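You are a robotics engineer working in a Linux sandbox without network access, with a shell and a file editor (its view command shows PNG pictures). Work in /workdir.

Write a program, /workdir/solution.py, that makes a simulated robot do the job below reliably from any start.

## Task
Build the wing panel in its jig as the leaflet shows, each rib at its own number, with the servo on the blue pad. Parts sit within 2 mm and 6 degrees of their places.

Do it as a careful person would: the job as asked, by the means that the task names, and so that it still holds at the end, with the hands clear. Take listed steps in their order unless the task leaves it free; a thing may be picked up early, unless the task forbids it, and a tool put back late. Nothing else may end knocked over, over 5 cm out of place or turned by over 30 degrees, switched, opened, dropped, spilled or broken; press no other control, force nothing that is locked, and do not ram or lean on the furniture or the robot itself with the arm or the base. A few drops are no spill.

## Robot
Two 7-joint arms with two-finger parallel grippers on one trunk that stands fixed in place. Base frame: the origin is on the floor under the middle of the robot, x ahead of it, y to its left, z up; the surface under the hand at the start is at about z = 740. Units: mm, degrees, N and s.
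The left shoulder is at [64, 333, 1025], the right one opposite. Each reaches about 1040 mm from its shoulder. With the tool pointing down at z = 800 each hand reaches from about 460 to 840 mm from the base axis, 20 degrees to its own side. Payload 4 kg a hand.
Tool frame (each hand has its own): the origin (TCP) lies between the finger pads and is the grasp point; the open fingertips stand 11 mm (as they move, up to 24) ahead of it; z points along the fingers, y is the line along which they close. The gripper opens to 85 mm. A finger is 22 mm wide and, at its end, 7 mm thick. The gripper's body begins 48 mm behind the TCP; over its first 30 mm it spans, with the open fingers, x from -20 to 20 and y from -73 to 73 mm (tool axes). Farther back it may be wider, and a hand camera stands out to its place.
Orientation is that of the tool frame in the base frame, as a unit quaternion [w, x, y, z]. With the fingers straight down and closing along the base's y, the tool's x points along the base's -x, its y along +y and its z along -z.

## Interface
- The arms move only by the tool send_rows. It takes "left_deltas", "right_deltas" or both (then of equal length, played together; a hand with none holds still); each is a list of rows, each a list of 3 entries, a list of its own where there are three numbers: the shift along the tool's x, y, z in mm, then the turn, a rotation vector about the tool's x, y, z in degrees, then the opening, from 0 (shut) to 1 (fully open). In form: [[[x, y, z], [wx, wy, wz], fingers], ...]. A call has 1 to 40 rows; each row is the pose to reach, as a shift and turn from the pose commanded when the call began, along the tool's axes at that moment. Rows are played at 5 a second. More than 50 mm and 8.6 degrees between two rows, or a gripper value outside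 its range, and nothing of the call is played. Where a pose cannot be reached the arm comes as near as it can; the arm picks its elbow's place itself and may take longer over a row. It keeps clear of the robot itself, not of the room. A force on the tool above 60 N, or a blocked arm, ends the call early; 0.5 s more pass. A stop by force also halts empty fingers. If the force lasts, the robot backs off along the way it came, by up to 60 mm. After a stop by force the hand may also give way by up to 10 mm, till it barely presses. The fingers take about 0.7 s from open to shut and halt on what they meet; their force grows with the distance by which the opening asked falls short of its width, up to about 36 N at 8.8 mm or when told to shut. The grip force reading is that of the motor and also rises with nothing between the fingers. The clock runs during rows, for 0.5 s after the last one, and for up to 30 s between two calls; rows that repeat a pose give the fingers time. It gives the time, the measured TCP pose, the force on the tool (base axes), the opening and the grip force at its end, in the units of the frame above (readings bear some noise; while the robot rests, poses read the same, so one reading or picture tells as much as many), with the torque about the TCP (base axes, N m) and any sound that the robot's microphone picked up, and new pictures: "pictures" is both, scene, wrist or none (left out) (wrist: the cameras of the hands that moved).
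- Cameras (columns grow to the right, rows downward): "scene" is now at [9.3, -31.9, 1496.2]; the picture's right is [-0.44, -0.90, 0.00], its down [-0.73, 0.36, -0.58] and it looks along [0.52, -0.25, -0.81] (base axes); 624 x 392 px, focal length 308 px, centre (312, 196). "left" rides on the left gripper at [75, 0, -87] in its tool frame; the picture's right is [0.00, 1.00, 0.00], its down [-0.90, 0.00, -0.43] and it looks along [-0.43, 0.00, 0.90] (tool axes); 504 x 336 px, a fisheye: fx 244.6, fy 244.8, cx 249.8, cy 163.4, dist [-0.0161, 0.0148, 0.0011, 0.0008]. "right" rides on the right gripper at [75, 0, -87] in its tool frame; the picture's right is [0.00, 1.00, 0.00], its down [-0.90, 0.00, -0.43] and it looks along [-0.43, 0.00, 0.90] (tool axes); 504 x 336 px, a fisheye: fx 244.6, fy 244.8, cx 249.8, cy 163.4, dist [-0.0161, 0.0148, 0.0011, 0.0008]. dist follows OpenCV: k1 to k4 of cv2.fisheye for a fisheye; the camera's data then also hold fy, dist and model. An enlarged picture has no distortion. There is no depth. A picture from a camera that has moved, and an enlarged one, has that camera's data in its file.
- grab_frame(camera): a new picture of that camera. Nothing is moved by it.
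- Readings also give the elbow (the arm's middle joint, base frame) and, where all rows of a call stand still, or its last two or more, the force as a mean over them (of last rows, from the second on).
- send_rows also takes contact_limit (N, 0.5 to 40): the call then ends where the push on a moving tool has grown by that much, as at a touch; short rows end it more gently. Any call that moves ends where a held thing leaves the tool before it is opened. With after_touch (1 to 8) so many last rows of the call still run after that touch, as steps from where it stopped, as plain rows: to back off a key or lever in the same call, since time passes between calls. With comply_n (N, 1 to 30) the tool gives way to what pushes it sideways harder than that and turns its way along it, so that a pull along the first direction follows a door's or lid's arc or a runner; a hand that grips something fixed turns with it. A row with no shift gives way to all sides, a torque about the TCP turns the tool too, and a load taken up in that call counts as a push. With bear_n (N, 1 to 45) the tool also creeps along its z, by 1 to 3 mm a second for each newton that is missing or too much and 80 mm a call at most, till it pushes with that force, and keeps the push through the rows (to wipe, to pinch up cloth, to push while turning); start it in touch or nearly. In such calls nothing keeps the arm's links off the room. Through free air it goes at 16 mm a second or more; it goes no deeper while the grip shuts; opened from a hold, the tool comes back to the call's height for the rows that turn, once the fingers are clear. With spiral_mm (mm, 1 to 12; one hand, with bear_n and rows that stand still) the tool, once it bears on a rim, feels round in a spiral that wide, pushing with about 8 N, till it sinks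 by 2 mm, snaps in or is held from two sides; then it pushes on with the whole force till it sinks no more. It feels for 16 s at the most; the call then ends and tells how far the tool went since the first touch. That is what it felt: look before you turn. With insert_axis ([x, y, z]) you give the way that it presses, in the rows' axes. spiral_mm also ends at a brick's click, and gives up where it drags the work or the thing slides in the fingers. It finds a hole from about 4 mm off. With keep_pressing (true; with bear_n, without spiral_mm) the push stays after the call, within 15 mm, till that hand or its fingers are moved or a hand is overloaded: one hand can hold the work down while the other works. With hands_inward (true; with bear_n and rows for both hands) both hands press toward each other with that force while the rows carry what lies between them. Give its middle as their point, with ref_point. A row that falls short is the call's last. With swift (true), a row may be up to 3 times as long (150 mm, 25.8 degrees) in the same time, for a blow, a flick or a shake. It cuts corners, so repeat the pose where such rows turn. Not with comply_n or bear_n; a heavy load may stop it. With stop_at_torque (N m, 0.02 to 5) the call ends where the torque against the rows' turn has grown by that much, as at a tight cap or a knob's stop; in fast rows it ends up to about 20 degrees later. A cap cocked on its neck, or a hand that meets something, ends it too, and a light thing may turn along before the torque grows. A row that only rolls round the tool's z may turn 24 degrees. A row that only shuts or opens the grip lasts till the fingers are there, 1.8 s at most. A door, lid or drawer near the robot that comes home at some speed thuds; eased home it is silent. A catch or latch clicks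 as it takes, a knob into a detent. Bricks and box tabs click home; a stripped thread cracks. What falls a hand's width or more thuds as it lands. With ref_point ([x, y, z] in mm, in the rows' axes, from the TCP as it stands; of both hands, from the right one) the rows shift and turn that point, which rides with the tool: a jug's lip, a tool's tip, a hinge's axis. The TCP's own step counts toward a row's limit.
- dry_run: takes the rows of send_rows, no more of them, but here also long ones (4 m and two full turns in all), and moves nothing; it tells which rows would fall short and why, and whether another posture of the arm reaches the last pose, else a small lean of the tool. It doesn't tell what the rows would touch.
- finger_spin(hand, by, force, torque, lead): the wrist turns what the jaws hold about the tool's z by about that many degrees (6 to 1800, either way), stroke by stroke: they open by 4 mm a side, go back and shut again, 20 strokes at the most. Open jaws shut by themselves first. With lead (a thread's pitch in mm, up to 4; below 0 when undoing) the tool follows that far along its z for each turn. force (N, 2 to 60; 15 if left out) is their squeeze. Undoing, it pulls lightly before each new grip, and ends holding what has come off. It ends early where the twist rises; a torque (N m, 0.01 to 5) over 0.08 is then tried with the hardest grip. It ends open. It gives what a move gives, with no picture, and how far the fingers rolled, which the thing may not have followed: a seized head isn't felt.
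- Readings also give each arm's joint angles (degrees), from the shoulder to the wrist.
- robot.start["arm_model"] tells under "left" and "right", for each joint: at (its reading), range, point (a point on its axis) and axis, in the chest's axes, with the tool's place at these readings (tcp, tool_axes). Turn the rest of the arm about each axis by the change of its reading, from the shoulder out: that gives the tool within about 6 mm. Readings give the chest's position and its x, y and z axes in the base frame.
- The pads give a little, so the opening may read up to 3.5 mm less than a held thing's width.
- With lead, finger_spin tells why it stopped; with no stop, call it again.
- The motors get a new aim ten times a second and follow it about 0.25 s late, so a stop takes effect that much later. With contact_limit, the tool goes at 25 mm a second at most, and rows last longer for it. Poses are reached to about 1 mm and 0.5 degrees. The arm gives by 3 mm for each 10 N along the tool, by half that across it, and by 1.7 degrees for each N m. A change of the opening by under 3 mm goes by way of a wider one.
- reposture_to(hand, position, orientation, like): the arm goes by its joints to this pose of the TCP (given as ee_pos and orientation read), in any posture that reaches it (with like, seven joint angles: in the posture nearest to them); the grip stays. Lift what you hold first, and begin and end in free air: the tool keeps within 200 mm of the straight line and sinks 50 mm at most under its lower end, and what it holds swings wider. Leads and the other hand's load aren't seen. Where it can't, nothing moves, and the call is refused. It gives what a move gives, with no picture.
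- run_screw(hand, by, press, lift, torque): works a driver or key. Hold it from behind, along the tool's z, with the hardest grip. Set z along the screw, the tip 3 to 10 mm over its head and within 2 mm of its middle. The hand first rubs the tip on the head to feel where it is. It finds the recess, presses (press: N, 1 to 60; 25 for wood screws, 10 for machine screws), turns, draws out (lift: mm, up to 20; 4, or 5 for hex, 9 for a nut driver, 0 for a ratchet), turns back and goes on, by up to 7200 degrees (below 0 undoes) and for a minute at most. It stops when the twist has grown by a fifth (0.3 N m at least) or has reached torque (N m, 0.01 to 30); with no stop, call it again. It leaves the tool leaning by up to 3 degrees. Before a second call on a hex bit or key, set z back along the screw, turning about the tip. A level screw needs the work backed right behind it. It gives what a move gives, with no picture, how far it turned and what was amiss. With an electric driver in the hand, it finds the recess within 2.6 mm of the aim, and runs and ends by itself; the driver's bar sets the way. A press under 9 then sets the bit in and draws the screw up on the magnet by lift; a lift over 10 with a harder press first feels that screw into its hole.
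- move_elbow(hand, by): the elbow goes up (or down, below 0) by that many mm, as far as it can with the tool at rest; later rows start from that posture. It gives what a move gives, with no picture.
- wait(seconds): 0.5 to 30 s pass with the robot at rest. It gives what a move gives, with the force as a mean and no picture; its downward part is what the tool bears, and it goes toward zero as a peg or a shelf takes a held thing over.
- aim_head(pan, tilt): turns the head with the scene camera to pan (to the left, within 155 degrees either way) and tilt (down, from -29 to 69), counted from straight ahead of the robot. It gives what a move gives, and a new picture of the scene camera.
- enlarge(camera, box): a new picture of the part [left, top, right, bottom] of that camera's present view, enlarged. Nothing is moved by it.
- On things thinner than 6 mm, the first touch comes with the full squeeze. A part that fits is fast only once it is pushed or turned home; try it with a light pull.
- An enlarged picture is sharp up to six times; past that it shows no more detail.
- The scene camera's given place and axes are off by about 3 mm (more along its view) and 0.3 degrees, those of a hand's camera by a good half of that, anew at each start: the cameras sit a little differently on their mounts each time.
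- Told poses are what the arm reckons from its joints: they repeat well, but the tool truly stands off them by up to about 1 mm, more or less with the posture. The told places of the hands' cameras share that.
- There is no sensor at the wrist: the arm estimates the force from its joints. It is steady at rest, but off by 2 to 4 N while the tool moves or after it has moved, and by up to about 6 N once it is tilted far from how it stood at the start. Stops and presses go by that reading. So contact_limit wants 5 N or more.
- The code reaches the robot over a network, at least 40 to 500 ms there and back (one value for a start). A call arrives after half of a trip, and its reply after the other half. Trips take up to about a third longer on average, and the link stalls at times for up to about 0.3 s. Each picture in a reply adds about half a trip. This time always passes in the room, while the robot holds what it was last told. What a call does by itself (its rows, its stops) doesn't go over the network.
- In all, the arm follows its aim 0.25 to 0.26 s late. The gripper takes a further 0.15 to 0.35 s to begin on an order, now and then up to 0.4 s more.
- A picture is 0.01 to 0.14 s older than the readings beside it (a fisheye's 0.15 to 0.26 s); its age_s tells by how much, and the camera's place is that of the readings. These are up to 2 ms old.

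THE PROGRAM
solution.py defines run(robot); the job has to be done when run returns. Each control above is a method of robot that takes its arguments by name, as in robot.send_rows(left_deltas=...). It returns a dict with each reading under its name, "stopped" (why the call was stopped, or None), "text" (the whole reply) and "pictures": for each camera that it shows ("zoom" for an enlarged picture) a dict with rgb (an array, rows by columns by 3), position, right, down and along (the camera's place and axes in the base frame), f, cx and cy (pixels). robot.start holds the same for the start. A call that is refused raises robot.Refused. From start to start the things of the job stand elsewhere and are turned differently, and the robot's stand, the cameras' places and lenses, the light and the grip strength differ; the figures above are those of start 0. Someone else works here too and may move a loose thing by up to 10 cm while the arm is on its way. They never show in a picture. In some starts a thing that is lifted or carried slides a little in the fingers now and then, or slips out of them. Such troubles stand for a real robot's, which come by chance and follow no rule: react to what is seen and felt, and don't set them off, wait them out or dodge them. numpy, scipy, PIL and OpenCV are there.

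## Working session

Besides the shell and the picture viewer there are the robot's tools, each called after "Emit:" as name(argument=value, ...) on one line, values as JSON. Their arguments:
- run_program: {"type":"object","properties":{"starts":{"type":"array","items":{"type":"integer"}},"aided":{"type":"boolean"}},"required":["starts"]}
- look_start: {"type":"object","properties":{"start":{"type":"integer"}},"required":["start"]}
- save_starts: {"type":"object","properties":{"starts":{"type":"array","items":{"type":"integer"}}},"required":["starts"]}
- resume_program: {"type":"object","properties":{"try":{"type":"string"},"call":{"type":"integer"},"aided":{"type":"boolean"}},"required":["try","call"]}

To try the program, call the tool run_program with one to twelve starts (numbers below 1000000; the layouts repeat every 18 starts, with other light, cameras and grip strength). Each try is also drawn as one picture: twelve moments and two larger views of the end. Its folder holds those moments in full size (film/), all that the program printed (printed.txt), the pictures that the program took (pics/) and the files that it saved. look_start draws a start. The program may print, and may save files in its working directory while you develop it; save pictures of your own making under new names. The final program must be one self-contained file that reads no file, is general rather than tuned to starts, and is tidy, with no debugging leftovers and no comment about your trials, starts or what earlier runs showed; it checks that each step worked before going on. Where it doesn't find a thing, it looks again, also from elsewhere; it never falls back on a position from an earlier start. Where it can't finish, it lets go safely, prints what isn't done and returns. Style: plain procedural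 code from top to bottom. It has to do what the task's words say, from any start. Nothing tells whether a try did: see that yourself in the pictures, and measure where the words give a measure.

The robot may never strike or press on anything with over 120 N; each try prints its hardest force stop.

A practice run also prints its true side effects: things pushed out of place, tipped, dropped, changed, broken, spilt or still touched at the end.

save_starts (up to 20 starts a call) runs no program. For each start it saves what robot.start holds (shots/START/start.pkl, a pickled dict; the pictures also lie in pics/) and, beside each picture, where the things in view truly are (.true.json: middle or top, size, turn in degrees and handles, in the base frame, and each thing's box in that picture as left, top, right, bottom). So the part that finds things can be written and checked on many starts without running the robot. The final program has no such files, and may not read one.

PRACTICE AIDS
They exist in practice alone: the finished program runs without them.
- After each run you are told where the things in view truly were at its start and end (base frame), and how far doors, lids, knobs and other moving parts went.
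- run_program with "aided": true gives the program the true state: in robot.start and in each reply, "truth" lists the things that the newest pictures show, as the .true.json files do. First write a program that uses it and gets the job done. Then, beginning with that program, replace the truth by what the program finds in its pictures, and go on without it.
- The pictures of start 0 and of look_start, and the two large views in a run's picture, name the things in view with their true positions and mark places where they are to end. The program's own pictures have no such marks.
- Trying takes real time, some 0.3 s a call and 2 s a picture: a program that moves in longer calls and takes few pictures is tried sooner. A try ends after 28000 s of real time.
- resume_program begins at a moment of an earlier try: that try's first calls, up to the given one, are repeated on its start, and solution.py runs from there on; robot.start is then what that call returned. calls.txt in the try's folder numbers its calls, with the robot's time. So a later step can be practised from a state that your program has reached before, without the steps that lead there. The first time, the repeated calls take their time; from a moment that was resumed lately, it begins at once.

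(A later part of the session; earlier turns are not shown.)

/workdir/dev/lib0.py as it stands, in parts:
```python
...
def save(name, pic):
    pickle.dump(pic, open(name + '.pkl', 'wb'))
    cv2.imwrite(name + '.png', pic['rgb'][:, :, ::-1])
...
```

Emit:
run_program(starts=[123,124,125,126,127,128,115,152,130,137,138,140])

```text
start 123: the program ran to its end; ended at 1239 s after 703 calls; force stops 0; side effects: none; picture: runs/032_start123/film.png
truly, at the start (base frame, mm): leading edge strip middle [640.0, -562.0, 765.0], turned -180.0 degrees; dark comb spar middle [640.0, -593.0, 767.0], turned -180.0 degrees; red comb spar middle [640.0, -622.0, 765.0], turned -180.0 degrees; trailing edge strip middle [640.0, -658.0, 763.0], turned -180.0 degrees; carbon spar middle [640.0, -694.0, 763.0], turned -180.0 degrees; spruce stringer middle [648.0, -808.0, 742.0], turned -7.0 degrees; spruce stringer middle [640.0, -752.0, 763.0], turned -180.0 degrees; wing rib middle [722.0, -25.0, 767.0], turned -90.0 degrees; wing rib middle [722.0, 55.0, 767.0], turned -90.0 degrees; wing rib middle [722.0, -65.0, 767.0], turned -90.0 degrees; wing rib middle [722.0, 15.0, 767.0], turned -90.0 degrees; wing rib middle [538.0, 35.0, 767.0], turned -90.0 degrees; wing rib middle [538.0, -45.0, 767.0], turned -90.0 degrees; wing rib middle [538.0, 75.0, 767.0], turned -90.0 degrees; wing rib middle [538.0, -85.0, 767.0], turned -90.0 degrees; wing rib middle [538.0, -5.0, 767.0], turned -90.0 degrees
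truly, at the end (base frame, mm): leading edge strip middle [574.0, -330.0, 781.0], turned -90.0 degrees; dark comb spar middle [620.0, -329.0, 783.0], turned -90.0 degrees; red comb spar middle [672.0, -329.0, 781.0], turned -90.0 degrees; trailing edge strip middle [734.0, -330.0, 779.0], turned -99.0 degrees; carbon spar middle [621.0, -330.0, 795.0], turned -90.0 degrees; spruce stringer middle [598.0, -330.0, 793.0], turned 90.0 degrees; spruce stringer middle [645.0, -329.0, 795.0], turned -90.0 degrees; wing rib middle [663.0, -177.0, 787.0], turned -90.0 degrees; wing rib middle [661.0, -215.0, 787.0], turned -90.0 degrees; wing rib middle [658.0, -253.0, 787.0], turned -90.0 degrees; wing rib middle [655.0, -291.0, 787.0], turned -90.0 degrees; wing rib middle [652.0, -329.0, 787.0], turned -90.0 degrees; wing rib middle [649.0, -367.0, 787.0], turned -90.0 degrees; wing rib middle [646.0, -405.0, 787.0], turned -90.0 degrees; wing rib middle [643.0, -443.0, 787.0], turned -90.0 degrees; wing rib middle [640.0, -481.0, 787.0], turned -90.0 degrees
rib 4: it slipped out of the fingers
The wing panel is built.

start 124: the program ran to its end; ended at 1266 s after 686 calls; force stops 0; side effects: none; picture: runs/032_start124/film.png
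truly, at the start (base frame, mm): leading edge strip middle [540.0, -512.0, 765.0], turned -180.0 degrees; dark comb spar middle [633.0, -757.0, 747.0], turned 15.0 degrees; red comb spar middle [540.0, -572.0, 765.0], turned -180.0 degrees; trailing edge strip middle [540.0, -608.0, 763.0], turned -180.0 degrees; carbon spar middle [540.0, -644.0, 763.0], turned -180.0 degrees; spruce stringer middle [540.0, -673.0, 763.0], turned -180.0 degrees; spruce stringer middle [540.0, -702.0, 763.0], turned -180.0 degrees; wing rib middle [622.0, 25.0, 767.0], turned -90.0 degrees; wing rib middle [622.0, 105.0, 767.0], turned -90.0 degrees; wing rib middle [622.0, -15.0, 767.0], turned -90.0 degrees; wing rib middle [622.0, 65.0, 767.0], turned -90.0 degrees; wing rib middle [438.0, 85.0, 767.0], turned -90.0 degrees; wing rib middle [438.0, 5.0, 767.0], turned -90.0 degrees; wing rib middle [438.0, 125.0, 767.0], turned -90.0 degrees; wing rib middle [438.0, -35.0, 767.0], turned -90.0 degrees; wing rib middle [438.0, 45.0, 767.0], turned -90.0 degrees
truly, at the end (base frame, mm): leading edge strip middle [473.0, -280.0, 781.0], turned -90.0 degrees; dark comb spar middle [521.0, -279.0, 783.0], turned 90.0 degrees; red comb spar middle [573.0, -279.0, 781.0], turned -90.0 degrees; trailing edge strip middle [635.0, -280.0, 779.0], turned -99.0 degrees; carbon spar middle [520.0, -279.0, 795.0], turned -90.0 degrees; spruce stringer middle [498.0, -279.0, 793.0], turned -90.0 degrees; spruce stringer middle [545.0, -280.0, 795.0], turned -90.0 degrees; wing rib middle [564.0, -128.0, 787.0], turned -90.0 degrees; wing rib middle [561.0, -166.0, 787.0], turned -90.0 degrees; wing rib middle [558.0, -203.0, 787.0], turned -90.0 degrees; wing rib middle [555.0, -242.0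, 787.0], turned -90.0 degrees; wing rib middle [552.0, -279.0, 787.0], turned -90.0 degrees; wing rib middle [548.0, -317.0, 787.0], turned -90.0 degrees; wing rib middle [546.0, -355.0, 787.0], turned -90.0 degrees; wing rib middle [542.0, -393.0, 787.0], turned -90.0 degrees; wing rib middle [539.0, -432.0, 787.0], turned -90.0 degrees
servo: it does not show in the fingers
The wing panel is built.

start 125: the program ran to its end; ended at 1299 s after 679 calls; force stops 0; side effects: none; picture: runs/032_start125/film.png
truly, at the start (base frame, mm): leading edge strip middle [540.0, -512.0, 765.0], turned -180.0 degrees; dark comb spar middle [540.0, -543.0, 767.0], turned -180.0 degrees; red comb spar middle [540.0, -572.0, 765.0], turned -180.0 degrees; trailing edge strip middle [540.0, -608.0, 763.0], turned -180.0 degrees; carbon spar middle [631.0, -669.0, 751.0], turned 10.0 degrees; spruce stringer middle [544.0, -821.0, 742.0], turned -22.0 degrees; spruce stringer middle [540.0, -702.0, 763.0], turned -180.0 degrees; wing rib middle [622.0, 25.0, 767.0], turned -90.0 degrees; wing rib middle [622.0, 105.0, 767.0], turned -90.0 degrees; wing rib middle [622.0, -15.0, 767.0], turned -90.0 degrees; wing rib middle [622.0, 65.0, 767.0], turned -90.0 degrees; wing rib middle [438.0, 85.0, 767.0], turned -90.0 degrees; wing rib middle [438.0, 5.0, 767.0], turned -90.0 degrees; wing rib middle [438.0, 125.0, 767.0], turned -90.0 degrees; wing rib middle [438.0, -35.0, 767.0], turned -90.0 degrees; wing rib middle [438.0, 45.0, 767.0], turned -90.0 degrees
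truly, at the end (base frame, mm): leading edge strip middle [474.0, -280.0, 781.0], turned -90.0 degrees; dark comb spar middle [521.0, -279.0, 783.0], turned -90.0 degrees; red comb spar middle [573.0, -279.0, 781.0], turned -90.0 degrees; trailing edge strip middle [635.0, -279.0, 779.0], turned -99.0 degrees; carbon spar middle [521.0, -280.0, 795.0], turned 90.0 degrees; spruce stringer middle [498.0, -280.0, 793.0], turned 90.0 degrees; spruce stringer middle [545.0, -279.0, 795.0], turned -90.0 degrees; wing rib middle [564.0, -127.0, 787.0], turned -90.0 degrees; wing rib middle [561.0, -165.0, 787.0], turned -90.0 degrees; wing rib middle [558.0, -203.0, 787.0], turned -90.0 degrees; wing rib middle [555.0, -241.0, 787.0], turned -90.0 degrees; wing rib middle [552.0, -279.0, 787.0], turned -90.0 degrees; wing rib middle [549.0, -317.0, 787.0], turned -90.0 degrees; wing rib middle [546.0, -355.0, 787.0], turned -90.0 degrees; wing rib middle [543.0, -393.0, 787.0], turned -90.0 degrees; wing rib middle [539.0, -431.0, 787.0], turned -90.0 degrees
The wing panel is built.

start 126: the program ran to its end; ended at 951 s after 586 calls; force stops 0; side effects: none; picture: runs/032_start126/film.png
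truly, at the start (base frame, mm): leading edge strip middle [540.0, -512.0, 765.0], turned -180.0 degrees; dark comb spar middle [540.0, -543.0, 767.0], turned -180.0 degrees; red comb spar middle [540.0, -572.0, 765.0], turned -180.0 degrees; trailing edge strip middle [540.0, -608.0, 763.0], turned -180.0 degrees; carbon spar middle [540.0, -644.0, 763.0], turned -180.0 degrees; spruce stringer middle [540.0, -673.0, 763.0], turned -180.0 degrees; spruce stringer middle [540.0, -702.0, 763.0], turned -180.0 degrees; wing rib middle [622.0, 25.0, 767.0], turned -90.0 degrees; wing rib middle [622.0, 105.0, 767.0], turned -90.0 degrees; wing rib middle [622.0, -15.0, 767.0], turned -90.0 degrees; wing rib middle [622.0, 65.0, 767.0], turned -90.0 degrees; wing rib middle [438.0, 85.0, 767.0], turned -90.0 degrees; wing rib middle [438.0, 5.0, 767.0], turned -90.0 degrees; wing rib middle [438.0, 125.0, 767.0], turned -90.0 degrees; wing rib middle [438.0, -35.0, 767.0], turned -90.0 degrees; wing rib middle [438.0, 45.0, 767.0], turned -90.0 degrees
truly, at the end (base frame, mm): leading edge strip middle [474.0, -279.0, 781.0], turned -90.0 degrees; dark comb spar middle [520.0, -280.0, 783.0], turned -90.0 degrees; red comb spar middle [572.0, -280.0, 781.0], turned -90.0 degrees; trailing edge strip middle [634.0, -279.0, 779.0], turned -99.0 degrees; carbon spar middle [520.0, -280.0, 795.0], turned -90.0 degrees; spruce stringer middle [497.0, -279.0, 793.0], turned -90.0 degrees; spruce stringer middle [544.0, -279.0, 795.0], turned -90.0 degrees; wing rib middle [563.0, -127.0, 787.0], turned -90.0 degrees; wing rib middle [560.0, -165.0, 787.0], turned -90.0 degrees; wing rib middle [557.0, -204.0, 787.0], turned -90.0 degrees; wing rib middle [554.0, -242.0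, 787.0], turned -90.0 degrees; wing rib middle [551.0, -280.0, 787.0], turned -90.0 degrees; wing rib middle [548.0, -318.0, 787.0], turned -90.0 degrees; wing rib middle [546.0, -356.0, 787.0], turned -90.0 degrees; wing rib middle [543.0, -394.0, 787.0], turned -90.0 degrees; wing rib middle [540.0, -432.0, 787.0], turned -90.0 degrees
The wing panel is built.

start 127: the program ran to its end; ended at 1450 s after 687 calls; force stops 0; side effects: none; picture: runs/032_start127/film.png
truly, at the start (base frame, mm): leading edge strip middle [540.0, -562.0, 765.0], turned -180.0 degrees; dark comb spar middle [344.0, -496.0, 747.0], turned 89.0 degrees; red comb spar middle [540.0, -622.0, 765.0], turned -180.0 degrees; trailing edge strip middle [540.0, -658.0, 763.0], turned -180.0 degrees; carbon spar middle [503.0, -696.0, 751.0], turned 5.0 degrees; spruce stringer middle [650.0, -827.0, 742.0], turned 178.0 degrees; spruce stringer middle [540.0, -752.0, 763.0], turned -180.0 degrees; wing rib middle [622.0, -25.0, 767.0], turned -90.0 degrees; wing rib middle [622.0, 55.0, 767.0], turned -90.0 degrees; wing rib middle [622.0, -65.0, 767.0], turned -90.0 degrees; wing rib middle [622.0, 15.0, 767.0], turned -90.0 degrees; wing rib middle [438.0, 35.0, 767.0], turned -90.0 degrees; wing rib middle [438.0, -45.0, 767.0], turned -90.0 degrees; wing rib middle [438.0, 75.0, 767.0], turned -90.0 degrees; wing rib middle [438.0, -85.0, 767.0], turned -90.0 degrees; wing rib middle [438.0, -5.0, 767.0], turned -90.0 degrees
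truly, at the end (base frame, mm): leading edge strip middle [473.0, -330.0, 781.0], turned -90.0 degrees; dark comb spar middle [520.0, -330.0, 783.0], turned -90.0 degrees; red comb spar middle [572.0, -330.0, 781.0], turned -90.0 degrees; trailing edge strip middle [635.0, -330.0, 779.0], turned -99.0 degrees; carbon spar middle [521.0, -330.0, 795.0], turned 90.0 degrees; spruce stringer middle [498.0, -330.0, 793.0], turned 90.0 degrees; spruce stringer middle [545.0, -330.0, 795.0], turned -90.0 degrees; wing rib middle [564.0, -178.0, 787.0], turned -90.0 degrees; wing rib middle [561.0, -216.0, 787.0], turned -90.0 degrees; wing rib middle [558.0, -254.0, 787.0], turned -90.0 degrees; wing rib middle [555.0, -292.0, 787.0], turned -90.0 degrees; wing rib middle [552.0, -331.0, 787.0], turned -90.0 degrees; wing rib middle [549.0, -368.0, 787.0], turned -90.0 degrees; wing rib middle [546.0, -407.0, 787.0], turned -90.0 degrees; wing rib middle [543.0, -445.0, 787.0], turned -90.0 degrees; wing rib middle [540.0, -483.0, 787.0], turned -90.0 degrees
The wing panel is built.

start 128: the program ran to its end; ended at 1549 s after 765 calls; force stops 0; side effects: none; picture: runs/032_start128/film.png
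truly, at the start (base frame, mm): leading edge strip middle [540.0, -562.0, 765.0], turned -180.0 degrees; dark comb spar middle [540.0, -593.0, 767.0], turned -180.0 degrees; red comb spar middle [540.0, -622.0, 765.0], turned -180.0 degrees; trailing edge strip middle [540.0, -658.0, 763.0], turned -180.0 degrees; carbon spar middle [540.0, -694.0, 763.0], turned -180.0 degrees; spruce stringer middle [569.0, -856.0, 742.0], turned 1.0 degrees; spruce stringer middle [540.0, -752.0, 763.0], turned -180.0 degrees; wing rib middle [622.0, -25.0, 767.0], turned -90.0 degrees; wing rib middle [622.0, 55.0, 767.0], turned -90.0 degrees; wing rib middle [622.0, -65.0, 767.0], turned -90.0 degrees; wing rib middle [622.0, 15.0, 767.0], turned -90.0 degrees; wing rib middle [438.0, 35.0, 767.0], turned -90.0 degrees; wing rib middle [438.0, -45.0, 767.0], turned -90.0 degrees; wing rib middle [438.0, 75.0, 767.0], turned -90.0 degrees; wing rib middle [438.0, -85.0, 767.0], turned -90.0 degrees; wing rib middle [438.0, -5.0, 767.0], turned -90.0 degrees
truly, at the end (base frame, mm): leading edge strip middle [474.0, -330.0, 781.0], turned -90.0 degrees; dark comb spar middle [520.0, -330.0, 783.0], turned -90.0 degrees; red comb spar middle [572.0, -330.0, 781.0], turned -90.0 degrees; trailing edge strip middle [635.0, -329.0, 779.0], turned -99.0 degrees; carbon spar middle [520.0, -330.0, 795.0], turned -90.0 degrees; spruce stringer middle [497.0, -329.0, 793.0], turned 90.0 degrees; spruce stringer middle [544.0, -330.0, 795.0], turned -90.0 degrees; wing rib middle [563.0, -178.0, 787.0], turned -90.0 degrees; wing rib middle [560.0, -216.0, 787.0], turned -90.0 degrees; wing rib middle [557.0, -254.0, 787.0], turned -90.0 degrees; wing rib middle [554.0, -292.0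, 787.0], turned -90.0 degrees; wing rib middle [551.0, -330.0, 787.0], turned -90.0 degrees; wing rib middle [548.0, -368.0, 787.0], turned -90.0 degrees; wing rib middle [545.0, -406.0, 787.0], turned -90.0 degrees; wing rib middle [542.0, -444.0, 787.0], turned -90.0 degrees; wing rib middle [540.0, -482.0, 787.0], turned -90.0 degrees
rib 2: it slipped out of the fingers
rib 9: it slipped out of the fingers
The wing panel is built.

start 115: the program ran to its end; ended at 1205 s after 658 calls; force stops 0; side effects: none; picture: runs/032_start115/film.png
truly, at the start (base frame, mm): leading edge strip middle [590.0, -562.0, 765.0], turned -180.0 degrees; dark comb spar middle [590.0, -593.0, 767.0], turned 180.0 degrees; red comb spar middle [590.0, -622.0, 765.0], turned 180.0 degrees; trailing edge strip middle [630.0, -830.0, 742.0], turned -12.0 degrees; carbon spar middle [590.0, -694.0, 763.0], turned 180.0 degrees; spruce stringer middle [590.0, -723.0, 763.0], turned 180.0 degrees; spruce stringer middle [590.0, -752.0, 763.0], turned 180.0 degrees; wing rib middle [672.0, -25.0, 767.0], turned -90.0 degrees; wing rib middle [672.0, 55.0, 767.0], turned -90.0 degrees; wing rib middle [672.0, -65.0, 767.0], turned -90.0 degrees; wing rib middle [672.0, 15.0, 767.0], turned -90.0 degrees; wing rib middle [488.0, 35.0, 767.0], turned -90.0 degrees; wing rib middle [488.0, -45.0, 767.0], turned -90.0 degrees; wing rib middle [488.0, 75.0, 767.0], turned -90.0 degrees; wing rib middle [488.0, -85.0, 767.0], turned -90.0 degrees; wing rib middle [488.0, -5.0, 767.0], turned -90.0 degrees
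truly, at the end (base frame, mm): leading edge strip middle [524.0, -330.0, 781.0], turned -90.0 degrees; dark comb spar middle [571.0, -330.0, 783.0], turned -90.0 degrees; red comb spar middle [623.0, -330.0, 781.0], turned -90.0 degrees; trailing edge strip middle [684.0, -330.0, 779.0], turned -99.0 degrees; carbon spar middle [571.0, -330.0, 795.0], turned -90.0 degrees; spruce stringer middle [548.0, -329.0, 793.0], turned -90.0 degrees; spruce stringer middle [595.0, -330.0, 795.0], turned -90.0 degrees; wing rib middle [614.0, -178.0, 787.0], turned -90.0 degrees; wing rib middle [611.0, -216.0, 787.0], turned -90.0 degrees; wing rib middle [608.0, -254.0, 787.0], turned -90.0 degrees; wing rib middle [605.0, -292.0, 787.0], turned -90.0 degrees; wing rib middle [602.0, -330.0, 787.0], turned -90.0 degrees; wing rib middle [599.0, -368.0, 787.0], turned -90.0 degrees; wing rib middle [596.0, -406.0, 787.0], turned -90.0 degrees; wing rib middle [593.0, -444.0, 787.0], turned -90.0 degrees; wing rib middle [590.0, -482.0, 787.0], turned -90.0 degrees
The wing panel is built.

start 152: the program ran to its end; ended at 1535 s after 763 calls; force stops 0; side effects: none; picture: runs/032_start152/film.png
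truly, at the start (base frame, mm): leading edge strip middle [640.0, -562.0, 765.0], turned -180.0 degrees; dark comb spar middle [640.0, -593.0, 767.0], turned 180.0 degrees; red comb spar middle [640.0, -622.0, 765.0], turned 180.0 degrees; trailing edge strip middle [640.0, -658.0, 763.0], turned -180.0 degrees; carbon spar middle [734.0, -755.0, 751.0], turned 159.0 degrees; spruce stringer middle [684.0, -774.0, 750.0], turned 167.0 degrees; spruce stringer middle [663.0, -778.0, 750.0], turned -13.0 degrees; wing rib middle [722.0, -25.0, 767.0], turned -90.0 degrees; wing rib middle [722.0, 55.0, 767.0], turned -90.0 degrees; wing rib middle [722.0, -65.0, 767.0], turned -90.0 degrees; wing rib middle [722.0, 15.0, 767.0], turned -90.0 degrees; wing rib middle [538.0, 35.0, 767.0], turned -90.0 degrees; wing rib middle [538.0, -45.0, 767.0], turned -90.0 degrees; wing rib middle [538.0, 75.0, 767.0], turned -90.0 degrees; wing rib middle [538.0, -85.0, 767.0], turned -90.0 degrees; wing rib middle [538.0, -5.0, 767.0], turned -90.0 degrees
truly, at the end (base frame, mm): leading edge strip middle [574.0, -330.0, 781.0], turned -90.0 degrees; dark comb spar middle [621.0, -330.0, 783.0], turned -90.0 degrees; red comb spar middle [673.0, -330.0, 781.0], turned -90.0 degrees; trailing edge strip middle [735.0, -330.0, 779.0], turned -99.0 degrees; carbon spar middle [621.0, -330.0, 795.0], turned -90.0 degrees; spruce stringer middle [645.0, -330.0, 795.0], turned -90.0 degrees; spruce stringer middle [598.0, -330.0, 793.0], turned 90.0 degrees; wing rib middle [664.0, -178.0, 787.0], turned -90.0 degrees; wing rib middle [661.0, -216.0, 787.0], turned -90.0 degrees; wing rib middle [658.0, -254.0, 787.0], turned -90.0 degrees; wing rib middle [655.0, -292.0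, 787.0], turned -90.0 degrees; wing rib middle [652.0, -330.0, 787.0], turned -90.0 degrees; wing rib middle [649.0, -368.0, 787.0], turned -90.0 degrees; wing rib middle [646.0, -406.0, 787.0], turned -90.0 degrees; wing rib middle [643.0, -444.0, 787.0], turned -90.0 degrees; wing rib middle [640.0, -482.0, 787.0], turned -90.0 degrees
The wing panel is built.

start 130: the program ran to its end; ended at 1042 s after 628 calls; force stops 0; side effects: none; picture: runs/032_start130/film.png
truly, at the start (base frame, mm): leading edge strip middle [490.0, -512.0, 765.0], turned -180.0 degrees; dark comb spar middle [490.0, -543.0, 767.0], turned -180.0 degrees; red comb spar middle [490.0, -572.0, 765.0], turned -180.0 degrees; trailing edge strip middle [490.0, -608.0, 763.0], turned -180.0 degrees; carbon spar middle [549.0, -733.0, 750.0], turned -16.0 degrees; spruce stringer middle [490.0, -673.0, 763.0], turned -180.0 degrees; spruce stringer middle [544.0, -748.0, 748.0], turned -20.0 degrees; wing rib middle [572.0, 25.0, 767.0], turned -90.0 degrees; wing rib middle [572.0, 105.0, 767.0], turned -90.0 degrees; wing rib middle [572.0, -15.0, 767.0], turned -90.0 degrees; wing rib middle [572.0, 65.0, 767.0], turned -90.0 degrees; wing rib middle [388.0, 85.0, 767.0], turned -90.0 degrees; wing rib middle [388.0, 5.0, 767.0], turned -90.0 degrees; wing rib middle [388.0, 125.0, 767.0], turned -90.0 degrees; wing rib middle [388.0, -35.0, 767.0], turned -90.0 degrees; wing rib middle [388.0, 45.0, 767.0], turned -90.0 degrees
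truly, at the end (base frame, mm): leading edge strip middle [423.0, -280.0, 781.0], turned -90.0 degrees; dark comb spar middle [471.0, -280.0, 783.0], turned -90.0 degrees; red comb spar middle [523.0, -280.0, 781.0], turned -90.0 degrees; trailing edge strip middle [585.0, -280.0, 779.0], turned -99.0 degrees; carbon spar middle [471.0, -280.0, 795.0], turned 90.0 degrees; spruce stringer middle [448.0, -280.0, 793.0], turned -90.0 degrees; spruce stringer middle [495.0, -280.0, 795.0], turned 90.0 degrees; wing rib middle [514.0, -128.0, 787.0], turned -90.0 degrees; wing rib middle [511.0, -166.0, 787.0], turned -90.0 degrees; wing rib middle [508.0, -204.0, 787.0], turned -90.0 degrees; wing rib middle [505.0, -242.0, 787.0], turned -90.0 degrees; wing rib middle [502.0, -280.0, 787.0], turned -90.0 degrees; wing rib middle [499.0, -318.0, 787.0], turned -90.0 degrees; wing rib middle [496.0, -356.0, 787.0], turned -90.0 degrees; wing rib middle [493.0, -394.0, 787.0], turned -90.0 degrees; wing rib middle [490.0, -432.0, 787.0], turned -90.0 degrees
The wing panel is built.

start 137: the program ran to its end; ended at 1024 s after 636 calls; force stops 0; side effects: none; picture: runs/032_start137/film.png
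truly, at the start (base frame, mm): leading edge strip middle [440.0, -512.0, 765.0], turned -180.0 degrees; dark comb spar middle [440.0, -543.0, 767.0], turned 180.0 degrees; red comb spar middle [440.0, -572.0, 765.0], turned 180.0 degrees; trailing edge strip middle [440.0, -608.0, 763.0], turned -180.0 degrees; carbon spar middle [440.0, -644.0, 763.0], turned 180.0 degrees; spruce stringer middle [442.0, -813.0, 742.0], turned 24.0 degrees; spruce stringer middle [482.0, -823.0, 742.0], turned -155.0 degrees; wing rib middle [522.0, 25.0, 767.0], turned -90.0 degrees; wing rib middle [522.0, 105.0, 767.0], turned -90.0 degrees; wing rib middle [522.0, -15.0, 767.0], turned -90.0 degrees; wing rib middle [522.0, 65.0, 767.0], turned -90.0 degrees; wing rib middle [338.0, 85.0, 767.0], turned -90.0 degrees; wing rib middle [338.0, 5.0, 767.0], turned -90.0 degrees; wing rib middle [338.0, 125.0, 767.0], turned -90.0 degrees; wing rib middle [338.0, -35.0, 767.0], turned -90.0 degrees; wing rib middle [338.0, 45.0, 767.0], turned -90.0 degrees
truly, at the end (base frame, mm): leading edge strip middle [373.0, -280.0, 781.0], turned -90.0 degrees; dark comb spar middle [420.0, -280.0, 783.0], turned -90.0 degrees; red comb spar middle [472.0, -280.0, 781.0], turned -90.0 degrees; trailing edge strip middle [534.0, -280.0, 779.0], turned -99.0 degrees; carbon spar middle [421.0, -280.0, 795.0], turned -90.0 degrees; spruce stringer middle [445.0, -280.0, 795.0], turned 90.0 degrees; spruce stringer middle [398.0, -280.0, 793.0], turned -90.0 degrees; wing rib middle [464.0, -127.0, 787.0], turned -90.0 degrees; wing rib middle [461.0, -165.0, 787.0], turned -90.0 degrees; wing rib middle [458.0, -204.0, 787.0], turned -90.0 degrees; wing rib middle [455.0, -241.0,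 787.0], turned -90.0 degrees; wing rib middle [452.0, -279.0, 787.0], turned -90.0 degrees; wing rib middle [449.0, -317.0, 787.0], turned -90.0 degrees; wing rib middle [446.0, -355.0, 787.0], turned -90.0 degrees; wing rib middle [443.0, -393.0, 787.0], turned -90.0 degrees; wing rib middle [440.0, -432.0, 787.0], turned -90.0 degrees
The wing panel is built.

start 138: the program ran to its end; ended at 1308 s after 658 calls; force stops 0; side effects: none; picture: runs/032_start138/film.png
truly, at the start (base frame, mm): leading edge strip middle [440.0, -562.0, 765.0], turned -180.0 degrees; dark comb spar middle [440.0, -593.0, 767.0], turned 180.0 degrees; red comb spar middle [441.0, -847.0, 744.0], turned 169.0 degrees; trailing edge strip middle [440.0, -658.0, 763.0], turned -180.0 degrees; carbon spar middle [440.0, -694.0, 763.0], turned 180.0 degrees; spruce stringer middle [440.0, -723.0, 763.0], turned 180.0 degrees; spruce stringer middle [440.0, -752.0, 763.0], turned 180.0 degrees; wing rib middle [522.0, -25.0, 767.0], turned -90.0 degrees; wing rib middle [522.0, 55.0, 767.0], turned -90.0 degrees; wing rib middle [522.0, -65.0, 767.0], turned -90.0 degrees; wing rib middle [522.0, 15.0, 767.0], turned -90.0 degrees; wing rib middle [338.0, 35.0, 767.0], turned -90.0 degrees; wing rib middle [338.0, -45.0, 767.0], turned -90.0 degrees; wing rib middle [338.0, 75.0, 767.0], turned -90.0 degrees; wing rib middle [338.0, -85.0, 767.0], turned -90.0 degrees; wing rib middle [338.0, -5.0, 767.0], turned -90.0 degrees
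truly, at the end (base frame, mm): leading edge strip middle [373.0, -330.0, 781.0], turned -90.0 degrees; dark comb spar middle [420.0, -330.0, 783.0], turned -90.0 degrees; red comb spar middle [472.0, -330.0, 781.0], turned -90.0 degrees; trailing edge strip middle [534.0, -330.0, 779.0], turned -99.0 degrees; carbon spar middle [421.0, -330.0, 795.0], turned -90.0 degrees; spruce stringer middle [398.0, -330.0, 793.0], turned -90.0 degrees; spruce stringer middle [445.0, -330.0, 795.0], turned -90.0 degrees; wing rib middle [464.0, -178.0, 787.0], turned -90.0 degrees; wing rib middle [461.0, -216.0, 787.0], turned -90.0 degrees; wing rib middle [458.0, -254.0, 787.0], turned -90.0 degrees; wing rib middle [454.0, -292.0, 787.0], turned -90.0 degrees; wing rib middle [451.0, -330.0, 787.0], turned -90.0 degrees; wing rib middle [448.0, -368.0, 787.0], turned -90.0 degrees; wing rib middle [445.0, -406.0, 787.0], turned -90.0 degrees; wing rib middle [442.0, -444.0, 787.0], turned -90.0 degrees; wing rib middle [439.0, -482.0, 787.0], turned -90.0 degrees
The wing panel is built.

start 140: the program ran to its end; ended at 1030 s after 634 calls; force stops 0; side effects: none; picture: runs/032_start140/film.png
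truly, at the start (base frame, mm): leading edge strip middle [440.0, -462.0, 765.0], turned -180.0 degrees; dark comb spar middle [486.0, -718.0, 747.0], turned -6.0 degrees; red comb spar middle [440.0, -522.0, 765.0], turned -180.0 degrees; trailing edge strip middle [440.0, -558.0, 763.0], turned -180.0 degrees; carbon spar middle [440.0, -594.0, 763.0], turned -180.0 degrees; spruce stringer middle [440.0, -623.0, 763.0], turned -180.0 degrees; spruce stringer middle [440.0, -652.0, 763.0], turned -180.0 degrees; wing rib middle [522.0, 75.0, 767.0], turned -90.0 degrees; wing rib middle [522.0, 155.0, 767.0], turned -90.0 degrees; wing rib middle [522.0, 35.0, 767.0], turned -90.0 degrees; wing rib middle [522.0, 115.0, 767.0], turned -90.0 degrees; wing rib middle [338.0, 135.0, 767.0], turned -90.0 degrees; wing rib middle [338.0, 55.0, 767.0], turned -90.0 degrees; wing rib middle [338.0, 175.0, 767.0], turned -90.0 degrees; wing rib middle [338.0, 15.0, 767.0], turned -90.0 degrees; wing rib middle [338.0, 95.0, 767.0], turned -90.0 degrees
truly, at the end (base frame, mm): leading edge strip middle [373.0, -230.0, 781.0], turned -90.0 degrees; dark comb spar middle [420.0, -229.0, 783.0], turned 90.0 degrees; red comb spar middle [472.0, -229.0, 781.0], turned -90.0 degrees; trailing edge strip middle [535.0, -229.0, 779.0], turned -99.0 degrees; carbon spar middle [420.0, -230.0, 795.0], turned -90.0 degrees; spruce stringer middle [397.0, -229.0, 793.0], turned -90.0 degrees; spruce stringer middle [444.0, -230.0, 795.0], turned -90.0 degrees; wing rib middle [463.0, -77.0, 787.0], turned -90.0 degrees; wing rib middle [460.0, -115.0, 787.0], turned -90.0 degrees; wing rib middle [457.0, -153.0, 787.0], turned -90.0 degrees; wing rib middle [454.0, -191.0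, 787.0], turned -90.0 degrees; wing rib middle [451.0, -229.0, 787.0], turned -90.0 degrees; wing rib middle [448.0, -268.0, 787.0], turned -90.0 degrees; wing rib middle [445.0, -305.0, 787.0], turned -90.0 degrees; wing rib middle [442.0, -344.0, 787.0], turned -90.0 degrees; wing rib middle [439.0, -382.0, 787.0], turned -90.0 degrees
The wing panel is built.
```

```bash
cd /workdir; cp solution.py dev/final_032.py; cmp solution.py runs/032_start140/solution.py && echo same; python3 dev/t_end.py 032; python3 - <<'E'
from PIL import Image, ImageDraw
import glob
ds=sorted(glob.glob('/workdir/runs/032_start*'))
W=Image.new('RGB',(4*480,3*300))
for i,d in enumerate(ds):
    f=sorted(glob.glob(d+'/film/11_*.png'))[0]; m=Image.open(f).convert('RGB').resize((480,300)); ImageDraw.Draw(m).text((60,4),d[-8:],fill=(255,255,0)); W.paste(m,(i%4*480,i//4*300))
W.save('/workdir/v/ends_032.png')
E
```

```text
same
115 servo off [ 0.9  0.7 -0.1] turn [ 0.4 -0.1 -0.1] share 0.75 167
123 servo off [0.5 1.3 0. ] turn [ 0.3 -0.7 -0.4] share 0.87 174
124 servo off [ 0.3  0.7 -0.2] turn [ 0.4 -0.5 -1.1] share 0.78 193
125 servo off [ 0.3  1.4 -0. ] turn [-0.1 -0.7 -0.5] share 0.84 173
126 servo off [ 0.7  0.2 -0.2] turn [ 0.2  0.1 -0.2] share 0.77 203
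127 servo off [ 0.4  0.  -0.5] turn [ 0.1 -0.3 -0.3] share 0.76 218
128 servo off [0.5 1.2 0.2] turn [ 0.4 -0.5  0.1] share 0.82 181
130 servo off [ 0.7  0.2 -0.2] turn [ 0.6 -0.1  0.1] share 0.77 207
137 servo off [-0.1  0.3  0.1] turn [-0.1 -0.4 -0.3] share 0.82 211
138 servo off [-0.4  0.2 -0.1] turn [-0.7 -0.1 -0.9] share 0.73 223
140 servo off [ 0.3  0.6 -0.4] turn [ 0.4 -0.3 -0.7] share 0.74 195
152 servo off [-0.3  0.9  0.4] turn [-0.1 -0.6 -0.4] share 0.78 179
```

View /workdir/v/servo_032.png

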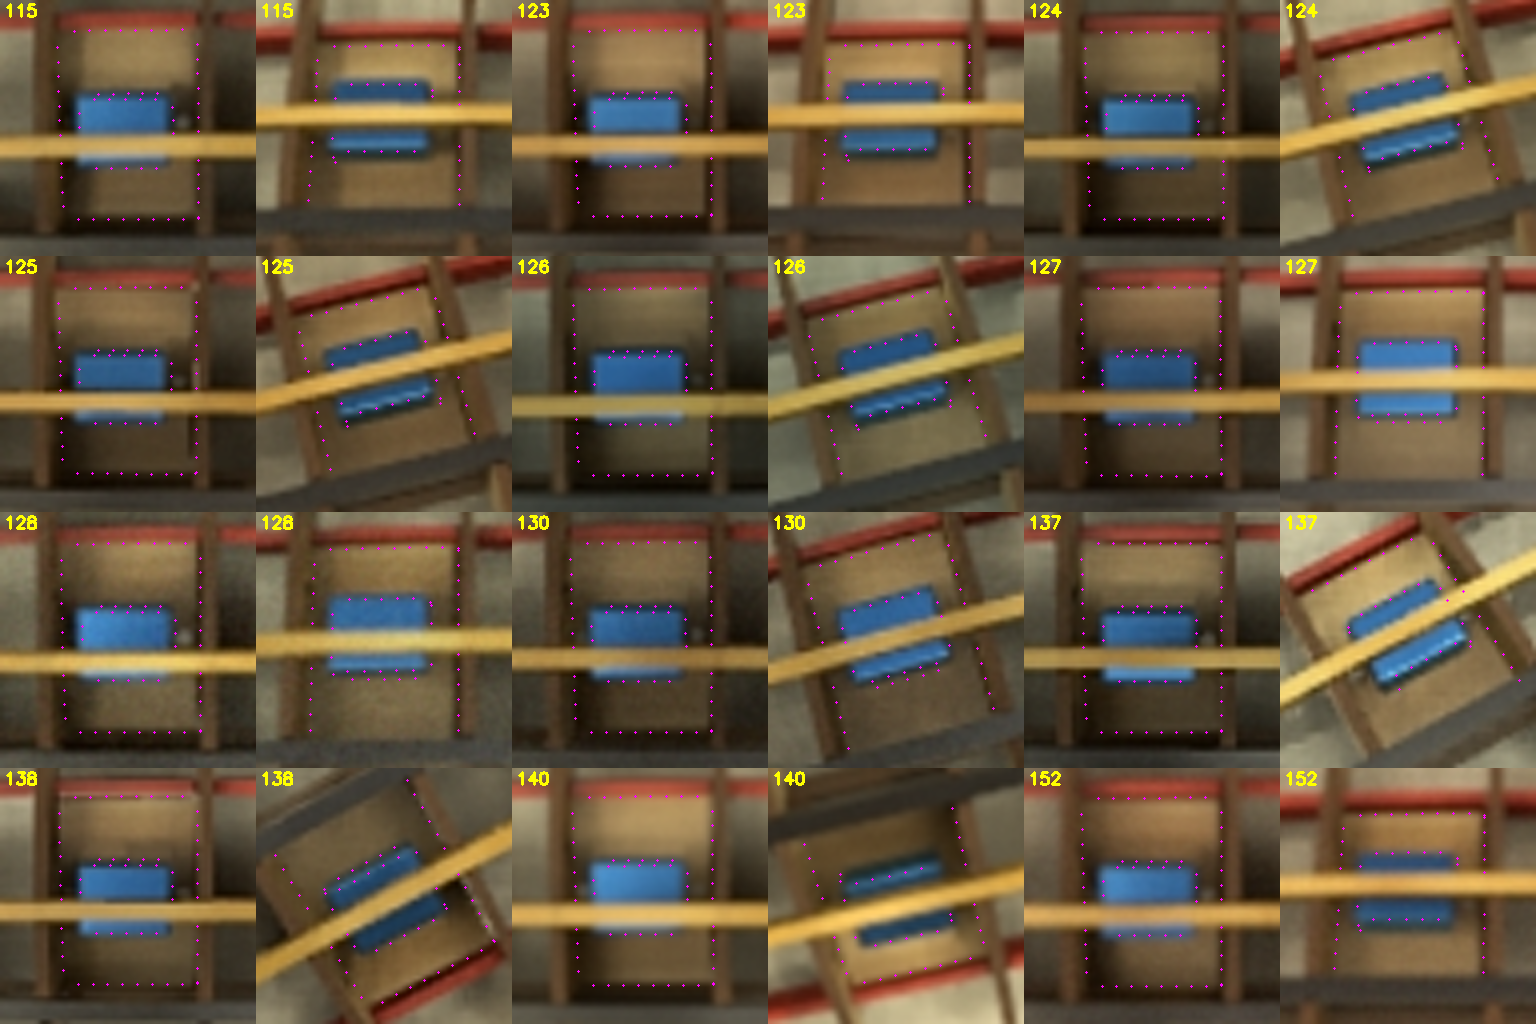

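View /workdir/v/ends_032.png

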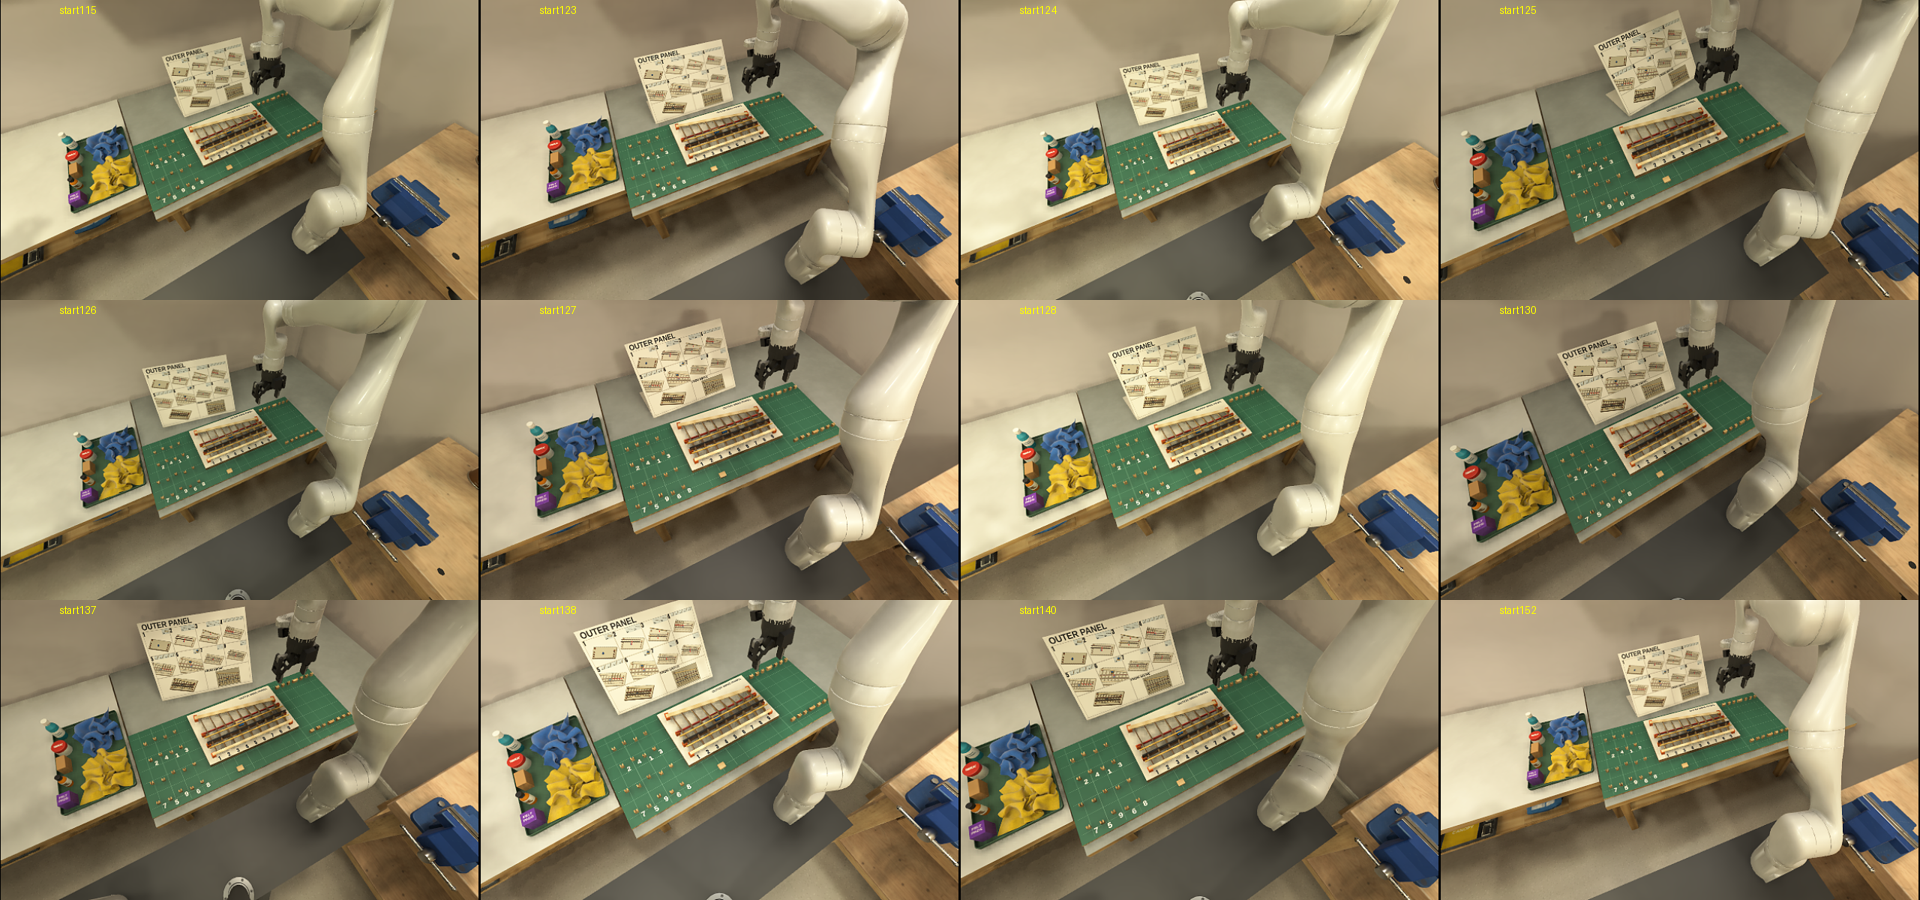

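```bash
cd /workdir; python3 - <<'E'
from PIL import Image, ImageDraw
import glob
fs=sorted(glob.glob('/workdir/runs/032_start125/film/*.png'))
W=Image.new('RGB',(4*480,3*300))
for i,f in enumerate(fs):
    m=Image.open(f).convert('RGB').crop((160,0,560,250)).resize((480,300)); ImageDraw.Draw(m).text((4,4),f.split('/')[-1],fill=(255,255,0)); W.paste(m,(i%4*480,i//4*300))
W.save('/workdir/v/a.png')
E
```

```text
(no output)
```

View /workdir/v/a.png

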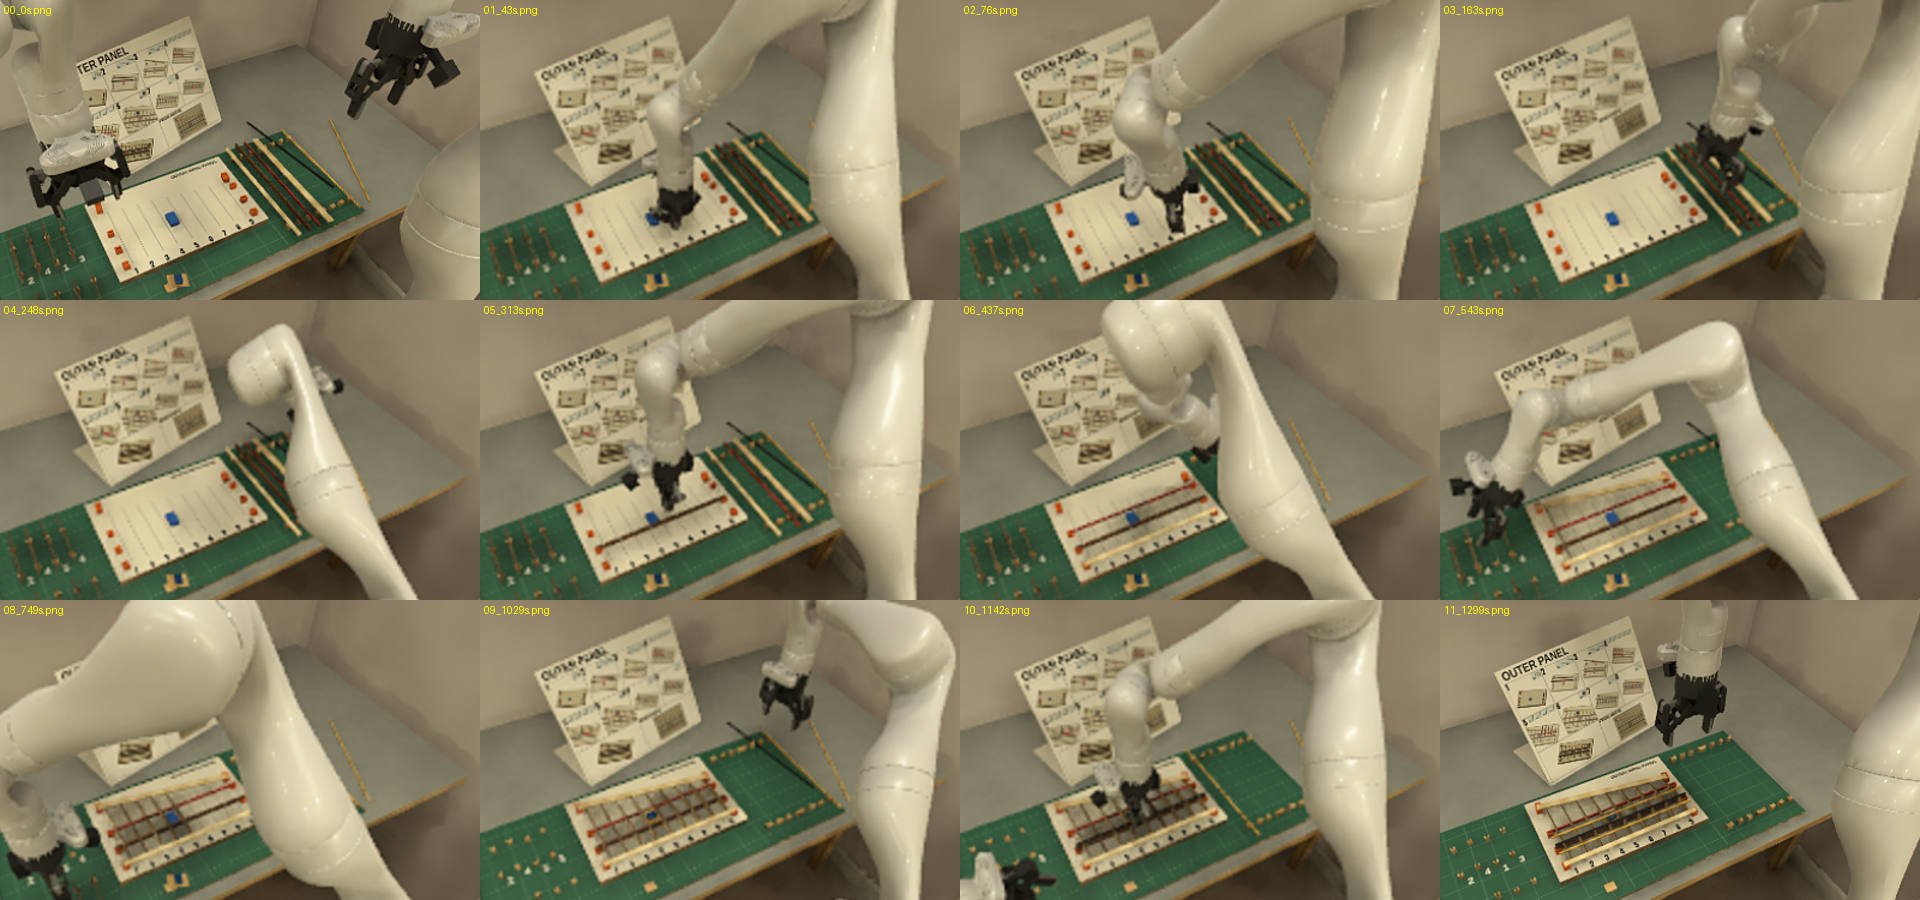

